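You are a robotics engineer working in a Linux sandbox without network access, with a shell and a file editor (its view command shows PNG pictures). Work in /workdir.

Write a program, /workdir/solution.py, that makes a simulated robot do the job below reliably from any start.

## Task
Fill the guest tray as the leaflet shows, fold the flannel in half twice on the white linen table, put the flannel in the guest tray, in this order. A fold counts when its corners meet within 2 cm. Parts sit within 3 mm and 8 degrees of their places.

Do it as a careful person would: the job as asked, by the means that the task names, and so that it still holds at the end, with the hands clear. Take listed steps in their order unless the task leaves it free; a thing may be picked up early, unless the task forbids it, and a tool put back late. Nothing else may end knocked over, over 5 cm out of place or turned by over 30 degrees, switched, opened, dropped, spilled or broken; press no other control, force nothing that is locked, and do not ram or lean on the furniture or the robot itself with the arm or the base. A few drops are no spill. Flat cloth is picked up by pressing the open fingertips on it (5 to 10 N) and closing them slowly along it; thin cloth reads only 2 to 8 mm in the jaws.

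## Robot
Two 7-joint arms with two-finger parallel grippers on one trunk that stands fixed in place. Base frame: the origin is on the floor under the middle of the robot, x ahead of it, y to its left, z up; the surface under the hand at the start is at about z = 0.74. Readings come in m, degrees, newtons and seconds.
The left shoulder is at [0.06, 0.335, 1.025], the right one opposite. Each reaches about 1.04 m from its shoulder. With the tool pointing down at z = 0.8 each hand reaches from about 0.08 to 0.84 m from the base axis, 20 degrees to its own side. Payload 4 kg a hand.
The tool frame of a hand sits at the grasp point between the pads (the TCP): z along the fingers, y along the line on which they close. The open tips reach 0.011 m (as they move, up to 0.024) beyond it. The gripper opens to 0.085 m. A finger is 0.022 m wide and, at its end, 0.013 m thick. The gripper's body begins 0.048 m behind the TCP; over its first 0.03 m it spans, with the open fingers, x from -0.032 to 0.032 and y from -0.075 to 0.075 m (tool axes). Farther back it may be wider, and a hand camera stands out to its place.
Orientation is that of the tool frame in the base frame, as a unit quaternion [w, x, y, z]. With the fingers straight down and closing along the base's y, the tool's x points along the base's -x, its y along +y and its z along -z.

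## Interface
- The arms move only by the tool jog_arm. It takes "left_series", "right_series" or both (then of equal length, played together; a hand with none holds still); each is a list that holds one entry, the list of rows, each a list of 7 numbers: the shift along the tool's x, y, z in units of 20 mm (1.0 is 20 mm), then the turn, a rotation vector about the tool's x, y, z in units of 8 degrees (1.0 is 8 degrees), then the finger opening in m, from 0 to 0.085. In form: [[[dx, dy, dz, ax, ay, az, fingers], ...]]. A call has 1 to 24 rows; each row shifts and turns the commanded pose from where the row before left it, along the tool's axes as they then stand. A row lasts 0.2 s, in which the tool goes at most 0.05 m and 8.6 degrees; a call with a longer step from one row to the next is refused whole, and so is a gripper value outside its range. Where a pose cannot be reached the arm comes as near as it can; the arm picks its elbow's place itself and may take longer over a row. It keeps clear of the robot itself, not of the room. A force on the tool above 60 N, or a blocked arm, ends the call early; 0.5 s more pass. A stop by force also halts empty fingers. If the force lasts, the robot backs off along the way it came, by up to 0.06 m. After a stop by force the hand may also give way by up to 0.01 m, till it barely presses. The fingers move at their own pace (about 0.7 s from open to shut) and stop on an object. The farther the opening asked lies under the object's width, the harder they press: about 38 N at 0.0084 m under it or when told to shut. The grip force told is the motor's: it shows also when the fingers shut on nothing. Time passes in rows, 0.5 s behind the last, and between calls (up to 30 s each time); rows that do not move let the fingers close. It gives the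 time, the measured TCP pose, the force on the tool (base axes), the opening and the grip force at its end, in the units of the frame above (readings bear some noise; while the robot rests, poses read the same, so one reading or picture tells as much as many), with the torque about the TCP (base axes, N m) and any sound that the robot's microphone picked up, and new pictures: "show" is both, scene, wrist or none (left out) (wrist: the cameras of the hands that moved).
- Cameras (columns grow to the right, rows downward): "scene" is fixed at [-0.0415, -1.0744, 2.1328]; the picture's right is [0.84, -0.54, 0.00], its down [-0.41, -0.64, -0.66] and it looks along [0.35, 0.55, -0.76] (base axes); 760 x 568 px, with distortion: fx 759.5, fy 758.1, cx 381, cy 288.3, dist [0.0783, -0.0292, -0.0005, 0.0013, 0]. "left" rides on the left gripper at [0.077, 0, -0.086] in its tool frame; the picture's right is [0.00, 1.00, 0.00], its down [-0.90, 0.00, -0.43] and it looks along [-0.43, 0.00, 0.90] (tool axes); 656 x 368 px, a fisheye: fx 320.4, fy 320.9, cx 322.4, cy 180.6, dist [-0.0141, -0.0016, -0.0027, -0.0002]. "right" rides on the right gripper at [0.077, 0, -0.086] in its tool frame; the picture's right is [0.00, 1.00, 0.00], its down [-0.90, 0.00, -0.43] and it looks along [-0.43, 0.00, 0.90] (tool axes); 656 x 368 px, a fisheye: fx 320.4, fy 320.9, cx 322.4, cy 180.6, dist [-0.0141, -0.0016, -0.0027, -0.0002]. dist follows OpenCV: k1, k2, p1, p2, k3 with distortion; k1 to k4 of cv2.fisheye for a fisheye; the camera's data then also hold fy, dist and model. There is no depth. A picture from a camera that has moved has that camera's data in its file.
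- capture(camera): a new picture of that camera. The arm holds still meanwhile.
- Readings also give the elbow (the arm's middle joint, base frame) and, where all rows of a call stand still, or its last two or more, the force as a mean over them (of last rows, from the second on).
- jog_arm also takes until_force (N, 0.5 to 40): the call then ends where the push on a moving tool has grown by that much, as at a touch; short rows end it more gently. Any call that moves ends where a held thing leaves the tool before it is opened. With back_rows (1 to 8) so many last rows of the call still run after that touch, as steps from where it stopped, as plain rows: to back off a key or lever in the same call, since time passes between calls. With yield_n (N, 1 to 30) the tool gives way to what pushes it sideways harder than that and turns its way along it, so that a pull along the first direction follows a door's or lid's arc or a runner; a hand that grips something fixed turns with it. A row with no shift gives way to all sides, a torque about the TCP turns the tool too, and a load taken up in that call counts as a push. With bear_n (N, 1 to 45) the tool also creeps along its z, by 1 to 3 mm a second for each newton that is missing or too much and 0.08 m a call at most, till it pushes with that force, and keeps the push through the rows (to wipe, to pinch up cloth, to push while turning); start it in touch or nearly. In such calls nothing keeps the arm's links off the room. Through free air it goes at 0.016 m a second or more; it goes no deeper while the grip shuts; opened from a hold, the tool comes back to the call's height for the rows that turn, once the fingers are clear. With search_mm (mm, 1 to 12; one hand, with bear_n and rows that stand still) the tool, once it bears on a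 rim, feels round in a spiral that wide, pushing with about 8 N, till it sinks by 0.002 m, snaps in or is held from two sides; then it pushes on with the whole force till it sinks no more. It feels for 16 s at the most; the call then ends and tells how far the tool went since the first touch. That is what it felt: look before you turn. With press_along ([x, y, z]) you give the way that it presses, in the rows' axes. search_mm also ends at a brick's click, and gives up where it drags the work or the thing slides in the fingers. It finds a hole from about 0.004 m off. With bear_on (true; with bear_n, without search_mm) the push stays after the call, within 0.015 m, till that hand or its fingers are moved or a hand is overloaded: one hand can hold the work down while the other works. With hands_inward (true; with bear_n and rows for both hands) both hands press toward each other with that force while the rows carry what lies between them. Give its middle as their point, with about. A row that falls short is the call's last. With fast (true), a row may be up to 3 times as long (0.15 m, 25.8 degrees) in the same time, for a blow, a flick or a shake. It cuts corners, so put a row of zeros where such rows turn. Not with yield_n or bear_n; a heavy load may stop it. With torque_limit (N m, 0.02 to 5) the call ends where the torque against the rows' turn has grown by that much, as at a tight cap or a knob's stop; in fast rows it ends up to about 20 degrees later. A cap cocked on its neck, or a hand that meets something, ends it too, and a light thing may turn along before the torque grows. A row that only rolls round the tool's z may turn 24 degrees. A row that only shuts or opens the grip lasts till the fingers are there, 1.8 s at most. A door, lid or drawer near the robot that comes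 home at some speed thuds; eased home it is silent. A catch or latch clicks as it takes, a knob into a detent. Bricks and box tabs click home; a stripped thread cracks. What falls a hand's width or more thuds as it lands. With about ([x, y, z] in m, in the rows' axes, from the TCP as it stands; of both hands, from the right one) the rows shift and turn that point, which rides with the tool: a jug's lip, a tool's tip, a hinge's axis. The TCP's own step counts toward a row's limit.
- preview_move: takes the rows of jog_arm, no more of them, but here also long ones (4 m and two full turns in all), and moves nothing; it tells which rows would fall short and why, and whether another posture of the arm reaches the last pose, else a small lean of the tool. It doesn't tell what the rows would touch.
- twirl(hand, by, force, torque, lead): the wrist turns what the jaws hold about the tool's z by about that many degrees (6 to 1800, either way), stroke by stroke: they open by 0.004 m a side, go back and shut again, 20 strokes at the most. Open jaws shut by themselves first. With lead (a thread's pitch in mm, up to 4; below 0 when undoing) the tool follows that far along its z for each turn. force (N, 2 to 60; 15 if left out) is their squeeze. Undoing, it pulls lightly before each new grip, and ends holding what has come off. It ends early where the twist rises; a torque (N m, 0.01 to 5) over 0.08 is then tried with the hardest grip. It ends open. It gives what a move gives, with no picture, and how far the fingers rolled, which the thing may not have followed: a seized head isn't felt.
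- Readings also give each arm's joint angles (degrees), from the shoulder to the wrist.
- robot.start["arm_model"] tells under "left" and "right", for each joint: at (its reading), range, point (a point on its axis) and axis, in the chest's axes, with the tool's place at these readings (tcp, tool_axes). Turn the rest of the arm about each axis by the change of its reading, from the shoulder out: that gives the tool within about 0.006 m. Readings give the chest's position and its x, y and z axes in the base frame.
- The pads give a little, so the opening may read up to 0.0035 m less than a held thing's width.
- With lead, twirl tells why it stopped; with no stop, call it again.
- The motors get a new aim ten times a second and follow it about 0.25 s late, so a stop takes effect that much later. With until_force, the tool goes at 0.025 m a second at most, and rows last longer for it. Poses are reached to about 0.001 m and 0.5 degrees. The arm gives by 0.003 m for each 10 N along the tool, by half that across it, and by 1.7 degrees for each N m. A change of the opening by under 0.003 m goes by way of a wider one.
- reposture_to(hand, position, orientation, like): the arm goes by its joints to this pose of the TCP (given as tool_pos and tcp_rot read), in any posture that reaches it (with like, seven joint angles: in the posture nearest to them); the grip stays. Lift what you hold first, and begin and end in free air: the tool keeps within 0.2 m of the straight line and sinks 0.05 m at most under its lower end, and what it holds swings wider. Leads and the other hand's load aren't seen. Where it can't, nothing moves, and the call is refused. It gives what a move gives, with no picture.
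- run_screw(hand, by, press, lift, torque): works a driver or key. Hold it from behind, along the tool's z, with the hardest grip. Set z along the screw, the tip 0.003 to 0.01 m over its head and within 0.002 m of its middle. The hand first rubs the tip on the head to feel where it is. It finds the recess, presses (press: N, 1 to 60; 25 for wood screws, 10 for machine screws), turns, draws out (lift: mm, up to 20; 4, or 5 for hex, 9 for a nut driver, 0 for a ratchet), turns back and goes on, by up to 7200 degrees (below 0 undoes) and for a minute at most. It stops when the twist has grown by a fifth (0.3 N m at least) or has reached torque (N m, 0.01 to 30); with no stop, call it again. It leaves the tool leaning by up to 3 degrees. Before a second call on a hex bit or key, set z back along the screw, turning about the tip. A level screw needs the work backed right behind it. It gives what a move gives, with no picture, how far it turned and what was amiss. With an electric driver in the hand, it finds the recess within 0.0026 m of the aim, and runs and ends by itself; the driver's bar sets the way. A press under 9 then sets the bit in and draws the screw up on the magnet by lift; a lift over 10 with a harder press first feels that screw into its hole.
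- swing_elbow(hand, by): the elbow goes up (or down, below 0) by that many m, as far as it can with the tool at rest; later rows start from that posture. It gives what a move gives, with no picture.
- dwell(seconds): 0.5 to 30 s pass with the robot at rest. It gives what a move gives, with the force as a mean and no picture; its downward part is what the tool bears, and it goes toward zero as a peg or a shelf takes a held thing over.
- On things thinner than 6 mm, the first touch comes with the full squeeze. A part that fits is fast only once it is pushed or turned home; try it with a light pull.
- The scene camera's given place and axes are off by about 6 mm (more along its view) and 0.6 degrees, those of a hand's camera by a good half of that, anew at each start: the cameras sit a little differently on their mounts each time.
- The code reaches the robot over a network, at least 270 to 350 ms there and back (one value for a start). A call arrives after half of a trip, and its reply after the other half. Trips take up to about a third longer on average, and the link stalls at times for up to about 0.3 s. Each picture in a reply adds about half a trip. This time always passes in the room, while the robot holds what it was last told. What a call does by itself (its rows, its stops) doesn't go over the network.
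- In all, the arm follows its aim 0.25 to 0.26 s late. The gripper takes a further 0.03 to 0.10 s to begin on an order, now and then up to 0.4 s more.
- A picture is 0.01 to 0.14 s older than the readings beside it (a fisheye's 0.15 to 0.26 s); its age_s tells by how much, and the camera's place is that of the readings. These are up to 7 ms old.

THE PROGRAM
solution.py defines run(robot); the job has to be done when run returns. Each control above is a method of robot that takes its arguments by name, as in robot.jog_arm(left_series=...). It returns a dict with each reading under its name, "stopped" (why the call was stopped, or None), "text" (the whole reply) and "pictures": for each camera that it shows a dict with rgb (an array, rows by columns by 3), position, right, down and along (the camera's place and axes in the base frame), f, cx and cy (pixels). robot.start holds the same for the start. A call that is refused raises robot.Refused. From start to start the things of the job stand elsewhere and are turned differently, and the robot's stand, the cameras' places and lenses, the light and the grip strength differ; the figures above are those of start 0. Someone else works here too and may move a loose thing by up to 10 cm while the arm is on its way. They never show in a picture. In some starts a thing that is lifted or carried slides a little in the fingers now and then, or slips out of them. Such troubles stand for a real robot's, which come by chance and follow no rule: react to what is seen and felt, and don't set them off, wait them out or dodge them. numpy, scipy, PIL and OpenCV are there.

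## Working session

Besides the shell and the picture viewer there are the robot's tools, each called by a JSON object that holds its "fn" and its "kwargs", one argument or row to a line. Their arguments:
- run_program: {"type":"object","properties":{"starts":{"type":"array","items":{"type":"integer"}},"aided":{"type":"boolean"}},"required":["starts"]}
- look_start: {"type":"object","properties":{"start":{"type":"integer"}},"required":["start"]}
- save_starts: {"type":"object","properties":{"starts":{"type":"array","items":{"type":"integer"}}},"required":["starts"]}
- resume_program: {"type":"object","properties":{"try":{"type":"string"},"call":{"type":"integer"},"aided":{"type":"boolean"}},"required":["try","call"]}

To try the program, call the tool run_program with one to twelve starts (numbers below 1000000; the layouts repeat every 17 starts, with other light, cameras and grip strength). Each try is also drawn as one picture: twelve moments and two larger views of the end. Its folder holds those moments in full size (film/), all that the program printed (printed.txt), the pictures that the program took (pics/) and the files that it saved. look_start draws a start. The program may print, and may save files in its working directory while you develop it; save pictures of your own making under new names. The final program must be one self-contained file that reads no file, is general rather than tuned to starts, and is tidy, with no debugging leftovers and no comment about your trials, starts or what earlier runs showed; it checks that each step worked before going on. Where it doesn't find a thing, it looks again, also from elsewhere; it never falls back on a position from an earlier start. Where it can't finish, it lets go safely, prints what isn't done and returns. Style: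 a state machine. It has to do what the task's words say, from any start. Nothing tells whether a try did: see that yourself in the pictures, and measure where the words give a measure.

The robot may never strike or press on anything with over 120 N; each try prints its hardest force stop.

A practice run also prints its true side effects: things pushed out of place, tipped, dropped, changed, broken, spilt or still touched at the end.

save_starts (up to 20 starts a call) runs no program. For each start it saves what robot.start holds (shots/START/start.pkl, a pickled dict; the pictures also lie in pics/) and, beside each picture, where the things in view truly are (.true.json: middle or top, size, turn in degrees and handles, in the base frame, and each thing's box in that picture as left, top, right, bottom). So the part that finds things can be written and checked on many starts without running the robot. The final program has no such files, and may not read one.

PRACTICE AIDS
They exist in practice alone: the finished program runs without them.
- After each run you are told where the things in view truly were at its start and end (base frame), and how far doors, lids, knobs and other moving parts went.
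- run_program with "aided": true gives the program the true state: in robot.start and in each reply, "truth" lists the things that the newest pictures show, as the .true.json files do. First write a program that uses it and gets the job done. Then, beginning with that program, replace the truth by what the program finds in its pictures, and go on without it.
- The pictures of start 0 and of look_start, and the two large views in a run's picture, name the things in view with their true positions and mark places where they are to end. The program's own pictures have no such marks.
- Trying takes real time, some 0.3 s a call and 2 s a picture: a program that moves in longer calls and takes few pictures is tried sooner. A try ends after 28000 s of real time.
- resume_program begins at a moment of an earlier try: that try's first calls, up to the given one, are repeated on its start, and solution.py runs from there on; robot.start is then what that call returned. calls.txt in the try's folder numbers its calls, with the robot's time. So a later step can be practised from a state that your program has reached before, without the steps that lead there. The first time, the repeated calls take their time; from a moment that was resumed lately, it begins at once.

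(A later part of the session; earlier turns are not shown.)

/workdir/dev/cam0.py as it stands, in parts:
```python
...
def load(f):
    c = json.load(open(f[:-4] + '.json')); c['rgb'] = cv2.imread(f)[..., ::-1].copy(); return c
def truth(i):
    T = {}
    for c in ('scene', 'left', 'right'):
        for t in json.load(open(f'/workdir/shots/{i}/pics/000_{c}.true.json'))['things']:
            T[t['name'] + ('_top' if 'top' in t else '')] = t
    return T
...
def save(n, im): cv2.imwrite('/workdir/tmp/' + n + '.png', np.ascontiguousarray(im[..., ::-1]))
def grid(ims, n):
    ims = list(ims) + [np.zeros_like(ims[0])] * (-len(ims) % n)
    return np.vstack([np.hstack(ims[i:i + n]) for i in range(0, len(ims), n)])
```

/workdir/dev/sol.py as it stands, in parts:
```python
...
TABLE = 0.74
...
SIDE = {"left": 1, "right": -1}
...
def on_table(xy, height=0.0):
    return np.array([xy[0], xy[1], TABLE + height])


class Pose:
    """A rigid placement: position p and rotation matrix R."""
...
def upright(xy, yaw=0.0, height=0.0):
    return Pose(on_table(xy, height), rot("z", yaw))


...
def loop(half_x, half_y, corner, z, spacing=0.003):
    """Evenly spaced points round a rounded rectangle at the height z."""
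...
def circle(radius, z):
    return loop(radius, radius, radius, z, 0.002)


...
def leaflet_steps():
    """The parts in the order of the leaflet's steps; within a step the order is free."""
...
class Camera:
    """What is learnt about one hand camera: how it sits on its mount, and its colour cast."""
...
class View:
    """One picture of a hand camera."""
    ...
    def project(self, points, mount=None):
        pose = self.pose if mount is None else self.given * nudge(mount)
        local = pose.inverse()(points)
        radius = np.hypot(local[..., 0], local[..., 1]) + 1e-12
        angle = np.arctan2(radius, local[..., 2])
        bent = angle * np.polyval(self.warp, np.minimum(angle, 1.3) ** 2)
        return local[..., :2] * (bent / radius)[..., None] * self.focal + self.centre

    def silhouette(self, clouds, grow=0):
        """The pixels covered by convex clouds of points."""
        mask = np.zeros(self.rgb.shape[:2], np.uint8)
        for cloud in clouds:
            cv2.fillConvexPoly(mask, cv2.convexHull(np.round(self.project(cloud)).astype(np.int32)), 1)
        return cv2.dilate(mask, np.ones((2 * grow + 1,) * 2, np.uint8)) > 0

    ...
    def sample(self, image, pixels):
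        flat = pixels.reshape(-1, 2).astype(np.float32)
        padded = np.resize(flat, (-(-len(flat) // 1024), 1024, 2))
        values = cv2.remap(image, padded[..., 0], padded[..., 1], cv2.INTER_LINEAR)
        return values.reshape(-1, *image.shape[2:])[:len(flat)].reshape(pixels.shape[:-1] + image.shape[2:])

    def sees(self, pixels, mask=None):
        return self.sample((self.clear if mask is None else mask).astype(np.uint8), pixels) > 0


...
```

```bash
cd /workdir; cat > dev/data.py <<'EOF'
import sys,glob,pickle,time; sys.path.insert(0,'/workdir/dev')
from cam0 import truth, save, grid
from sol import *
NAMES={'green bottle':'small lotion bottle','blue bottle':'small conditioner bottle','orange bottle':'small shampoo bottle','jar':'cotton pad jar','lid':'jar lid','tumbler':'rinsing tumbler','dish':'guest soap dish','soap':'guest soap'}
def views(i, run='02[12]', cams=None):
    log=pickle.load(open(glob.glob(f'/workdir/runs/{run}_start{i}/views.pkl')[0],'rb'))
    cams=cams or {h:Camera() for h in SIDE}
    return {(e['tag'],e['hand'][0]):View(e['pic'],cams[e['hand']],Pose(e['p'],e['R']),e['gap']) for e in log},cams
def true_tray(i):
    t=truth(i%17)['guest tray']; return upright(t['centre'],t['yaw']+90)
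def true_part(i,name):
    t=truth(i%17)[NAMES[name]]; return upright(t['centre'],t['yaw'])
def bright(im): return np.clip(im*min(3,215/np.percentile(im,95)),0,255).astype(np.uint8)
EOF
python - <<'EOF'
import sys; sys.path.insert(0,'dev')
from data import *
V,c=views(8)
save('a',grid([V[k].rgb for k in [('s1','r'),('s2','r'),('s3','r'),('tray0','r'),('tray1','r'),('tray0','l'),('s1','l'),('s2','l')]],2))
ims=[]
for i in range(17):
    V,c=views(i); ims.append(cv2.resize(V['s2','r'].rgb,None,fx=.6,fy=.6,interpolation=cv2.INTER_AREA))
save('b',grid(ims,4))
EOF
```

```text
(no output)
```

View /workdir/tmp/a.png

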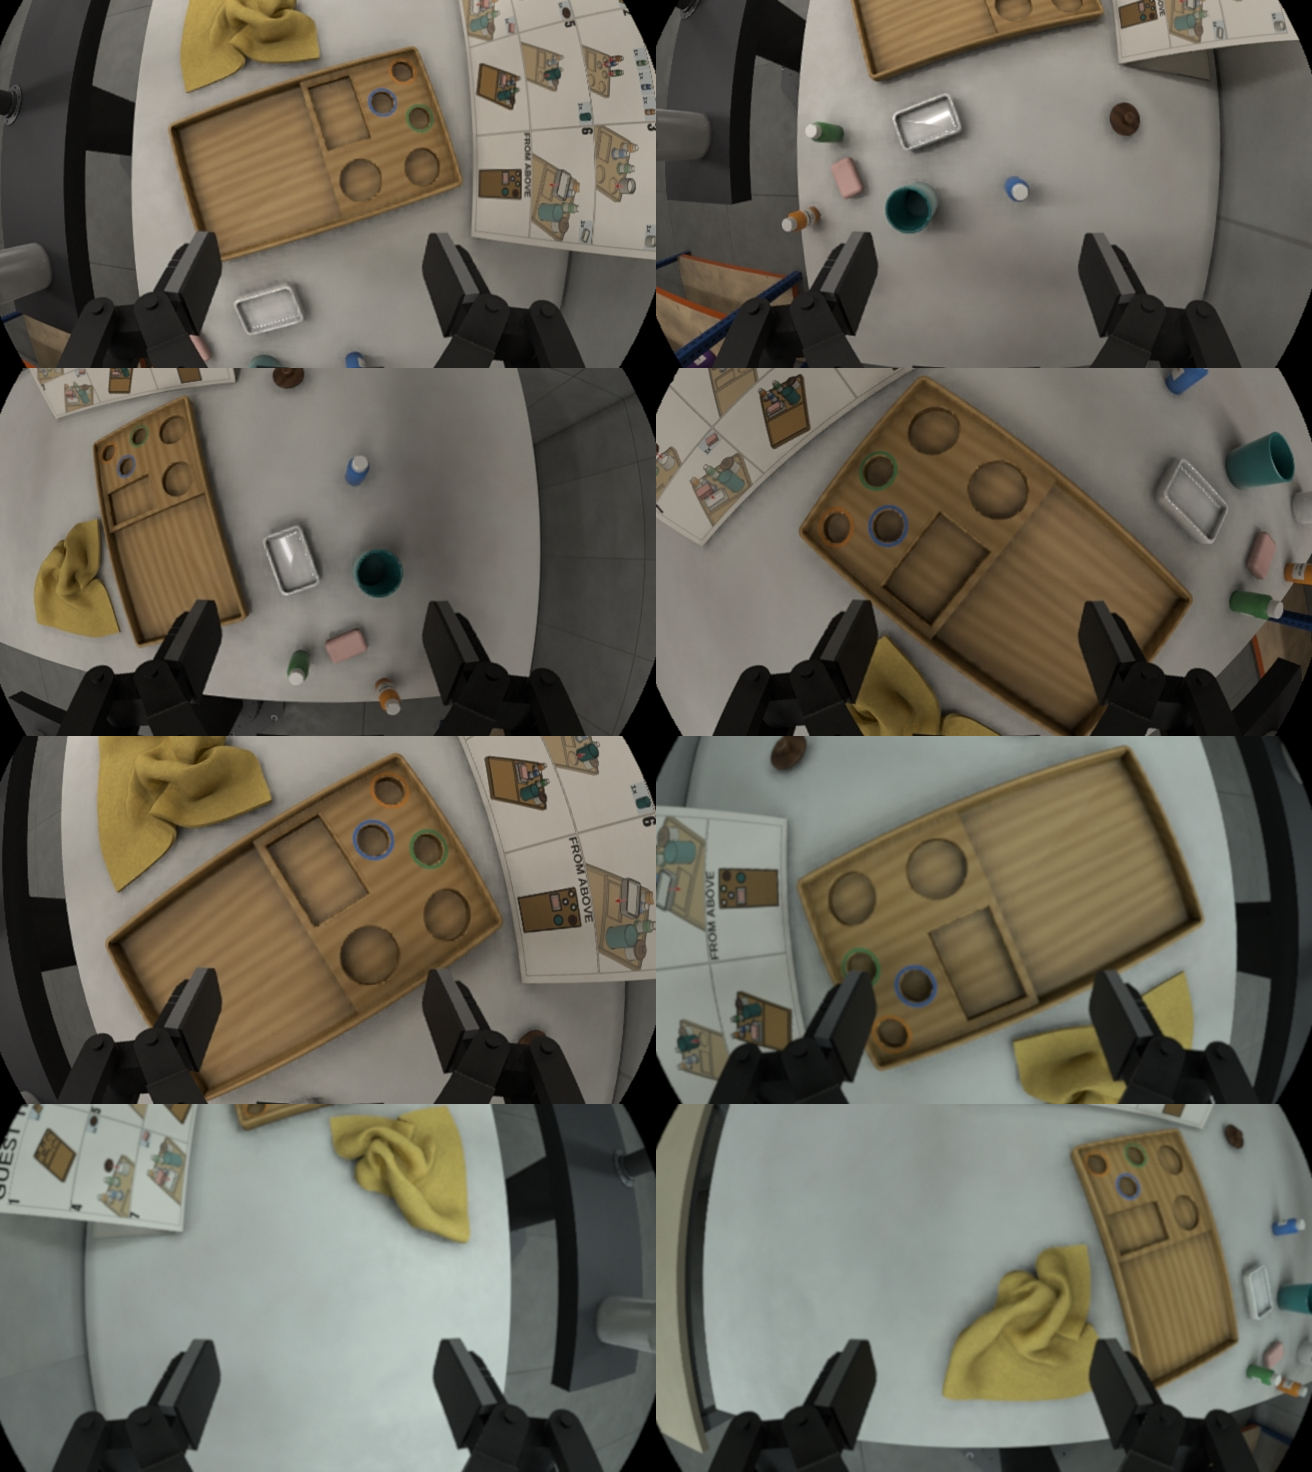

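View /workdir/tmp/b.png

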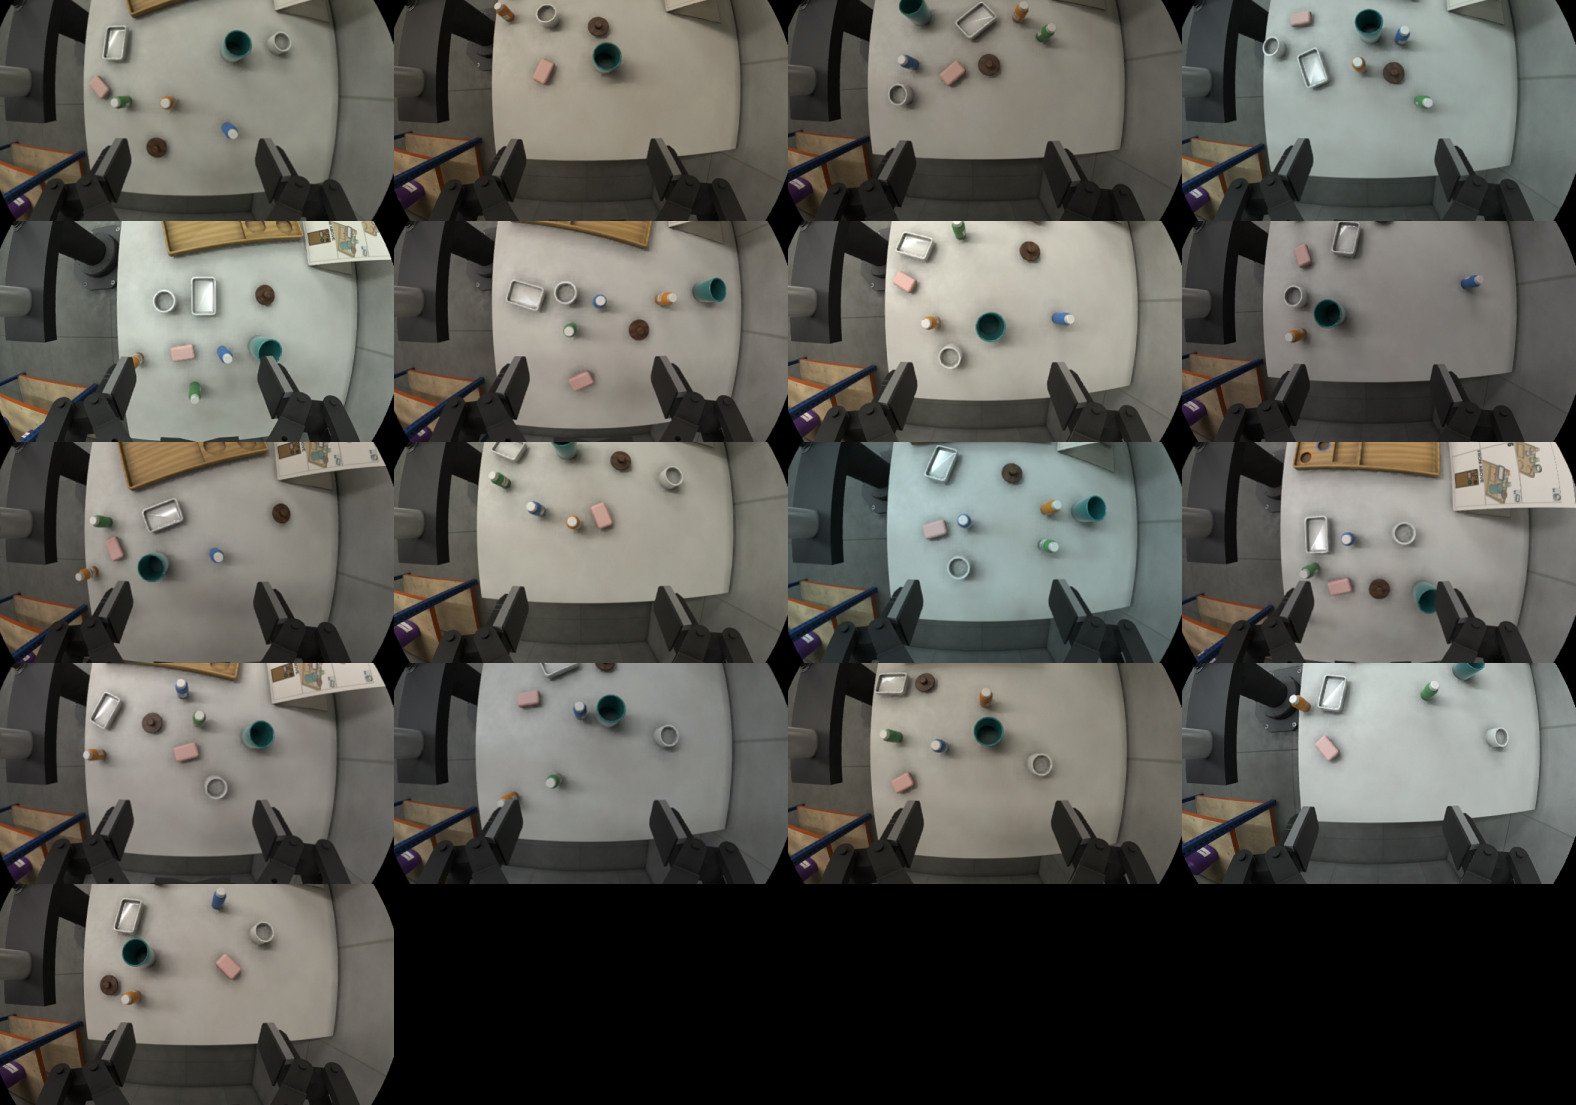

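```bash
cd /workdir; cat > tmp/t1.py <<'EOF'
import sys; sys.path.insert(0,'dev')
from data import *
import collections
acc=collections.defaultdict(list); W=[]
for i in range(17):
    V,c=views(i); T=truth(i); xe=T['white linen table_top']['top'][0]-.35
    w=[]
    for k,v in V.items():
        if k[0]=='start': continue
        g=np.stack(np.meshgrid(np.arange(xe+.03,xe+.43,.01),np.arange(-.5,.6,.01),[TABLE]),-1).reshape(-1,3)
        uv=v.project(g); t=v.sample(v.tones,uv[v.sees(uv)]); t=t[t[:,0]>np.median(t[:,0])]; 
        t=t[t[:,2]<np.percentile(t[:,2],10)+.12]; white=np.median(t,0); w.append(white)
        rel=v.tones-white
        def add(name,clouds,er=3):
            m=cv2.erode(v.silhouette(clouds).astype(np.uint8),np.ones((er*2+1,)*2,np.uint8))>0; m&=v.clear
            if m.sum()>40: acc[name].append(np.median(rel[m],0))
        if k in(('s2','r'),('s3','r')):
            for p in [p for s in leaflet_steps() for p in s]:
                b=p.bodies[0]
                if 'bottle' in p.name: b=b[b[:,2]<.01]
                add(p.name,[true_part(i,p.name)(b)],2)
        add('wood',[true_tray(i)(loop(.16,.08,.01,.01))])
        add('cloth',[on_table(T['flannel']['centre'])+circle(.04,.015)])
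    if i<6: print(i,np.round(w,2)[[0,2,4,7,8]].tolist(),'|',np.round(w,2)[[1,3,5,6]].tolist())
for k,a in acc.items():
    a=np.array(a); hue=np.degrees(np.arctan2(a[:,2],a[:,1])); sat=np.hypot(a[:,1],a[:,2])
    print('%-14s'%k,len(a),'L',np.percentile(a[:,0],[3,50,97]).round(2),'rg',np.percentile(a[:,1],[3,50,97]).round(2),'yb',np.percentile(a[:,2],[3,50,97]).round(2),'hue',np.percentile(hue,[3,50,97]).round(),'sat',np.percentile(sat,[3,50,97]).round(2))
EOF
python tmp/t1.py
```

```text
0 [[5.190000057220459, 0.009999999776482582, 0.07999999821186066], [5.110000133514404, 0.0, 0.07999999821186066], [5.159999847412109, 0.009999999776482582, 0.07999999821186066], [5.050000190734863, 0.009999999776482582, 0.09000000357627869], [5.210000038146973, 0.009999999776482582, 0.07999999821186066]] | [[5.070000171661377, -0.029999999329447746, 0.03999999910593033], [4.960000038146973, -0.029999999329447746, 0.03999999910593033], [4.829999923706055, -0.019999999552965164, 0.03999999910593033], [4.960000038146973, -0.029999999329447746, 0.03999999910593033]]
1 [[4.960000038146973, 0.05000000074505806, 0.12999999523162842], [5.079999923706055, 0.05000000074505806, 0.12999999523162842], [4.980000019073486, 0.05000000074505806, 0.12999999523162842], [4.909999847412109, 0.05000000074505806, 0.14000000059604645], [5.019999980926514, 0.05000000074505806, 0.12999999523162842]] | [[4.980000019073486, 0.07999999821186066, 0.14000000059604645], [5.050000190734863, 0.07999999821186066, 0.14000000059604645], [5.059999942779541, 0.07999999821186066, 0.14000000059604645], [5.079999923706055, 0.07999999821186066, 0.14000000059604645]]
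2 [[4.860000133514404, 0.03999999910593033, 0.10999999940395355], [4.96999979019165, 0.029999999329447746, 0.09000000357627869], [4.96999979019165, 0.029999999329447746, 0.10000000149011612], [4.909999847412109, 0.029999999329447746, 0.10000000149011612], [5.010000228881836, 0.029999999329447746, 0.10000000149011612]] | [[5.110000133514404, 0.019999999552965164, 0.05999999865889549], [4.949999809265137, 0.019999999552965164, 0.05999999865889549], [4.940000057220459, 0.019999999552965164, 0.07000000029802322], [5.039999961853027, 0.019999999552965164, 0.05999999865889549]]
3 [[5.210000038146973, -0.07000000029802322, -0.009999999776482582], [5.179999828338623, -0.07000000029802322, -0.009999999776482582], [5.190000057220459, -0.07000000029802322, -0.0], [5.119999885559082, -0.07000000029802322, -0.0], [5.230000019073486, -0.07000000029802322, -0.0]] | [[5.320000171661377, -0.009999999776482582, 0.05000000074505806], [5.25, -0.009999999776482582, 0.05000000074505806], [5.25, -0.0, 0.05000000074505806], [5.260000228881836, -0.009999999776482582, 0.05000000074505806]]
4 [[5.300000190734863, -0.029999999329447746, 0.03999999910593033], [5.269999980926514, -0.029999999329447746, 0.03999999910593033], [5.300000190734863, -0.029999999329447746, 0.03999999910593033], [5.269999980926514, -0.029999999329447746, 0.03999999910593033], [5.289999961853027, -0.029999999329447746, 0.03999999910593033]] | [[5.460000038146973, 0.009999999776482582, 0.15000000596046448], [5.389999866485596, 0.009999999776482582, 0.1599999964237213], [5.25, 0.019999999552965164, 0.17000000178813934], [5.380000114440918, 0.009999999776482582, 0.17000000178813934]]
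5 [[5.159999847412109, 0.03999999910593033, 0.07999999821186066], [5.179999828338623, 0.029999999329447746, 0.07999999821186066], [5.199999809265137, 0.03999999910593033, 0.07999999821186066], [5.230000019073486, 0.03999999910593033, 0.07999999821186066], [5.300000190734863, 0.03999999910593033, 0.07999999821186066]] | [[5.5, 0.0, 0.05999999865889549], [5.46999979019165, 0.0, 0.07000000029802322], [5.320000171661377, 0.009999999776482582, 0.07000000029802322], [5.360000133514404, 0.0, 0.07000000029802322]]
wood           141 L [-0.61 -0.42 -0.28] rg [0.18 0.19 0.22] yb [0.4  0.45 0.51] hue [65. 66. 68.] sat [0.44 0.49 0.55]
cloth          73 L [-0.71 -0.47 -0.32] rg [0.14 0.15 0.17] yb [0.61 0.65 0.7 ] hue [76. 77. 78.] sat [0.63 0.67 0.72]
green bottle   28 L [-1.   -0.73 -0.18] rg [-0.4  -0.28 -0.05] yb [0.03 0.12 0.16] hue [143. 156. 164.] sat [0.05 0.31 0.43]
blue bottle    31 L [-0.95 -0.63  0.13] rg [-0.36 -0.19 -0.  ] yb [-0.58 -0.35 -0.02] hue [-122. -119. -104.] sat [0.02 0.4  0.69]
orange bottle  30 L [-0.88 -0.67  0.07] rg [0.02 0.24 0.37] yb [0.02 0.38 0.73] hue [34. 58. 63.] sat [0.03 0.45 0.82]
jar            31 L [-0.41 -0.33 -0.23] rg [-0.01 -0.    0.  ] yb [-0.01  0.    0.01] hue [-161.   75.  178.] sat [0.   0.   0.01]
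lid            31 L [-1.33 -1.07 -0.78] rg [0.15 0.23 0.29] yb [0.14 0.27 0.39] hue [43. 50. 54.] sat [0.2  0.36 0.48]
tumbler        31 L [-1.88 -1.48 -0.57] rg [-0.87 -0.7  -0.33] yb [-0.46 -0.37 -0.17] hue [-153. -152. -151.] sat [0.37 0.79 0.98]
dish           31 L [-0.12  0.05  0.12] rg [-0.01 -0.   -0.  ] yb [-0.02 -0.01 -0.  ] hue [-121. -107.  -77.] sat [0.01 0.02 0.02]
soap           33 L [-0.33 -0.04  0.04] rg [0.17 0.19 0.2 ] yb [0.09 0.1  0.12] hue [27. 29. 31.] sat [0.2  0.22 0.24]
```

```bash
cd /workdir; cat > tmp/t2.py <<'EOF'
import sys; sys.path.insert(0,'dev')
from data import *
ims=[]
for name in ('jar','dish','lid','soap'):
  n=0
  for i in (1,3,4,7,10,13,14,12,6,5):
    V,c=views(i); v=V[('s2','r') if i%2 else ('s3','r')]
    P=true_part(i,name); uv=v.project(P.p+[0,0,.02]); 
    if not v.sees(uv[None])[0] or n>=7: continue
    n+=1
    im=cv2.getRectSubPix(bright(v.rgb),(76,76),tuple(map(float,uv))); ims.append(cv2.resize(im,None,fx=3,fy=3,interpolation=cv2.INTER_CUBIC))
  ims+=[ims[0]*0]*(7-n)
save('a',grid(ims,7))
EOF
python tmp/t2.py
```

```text
(no output)
```

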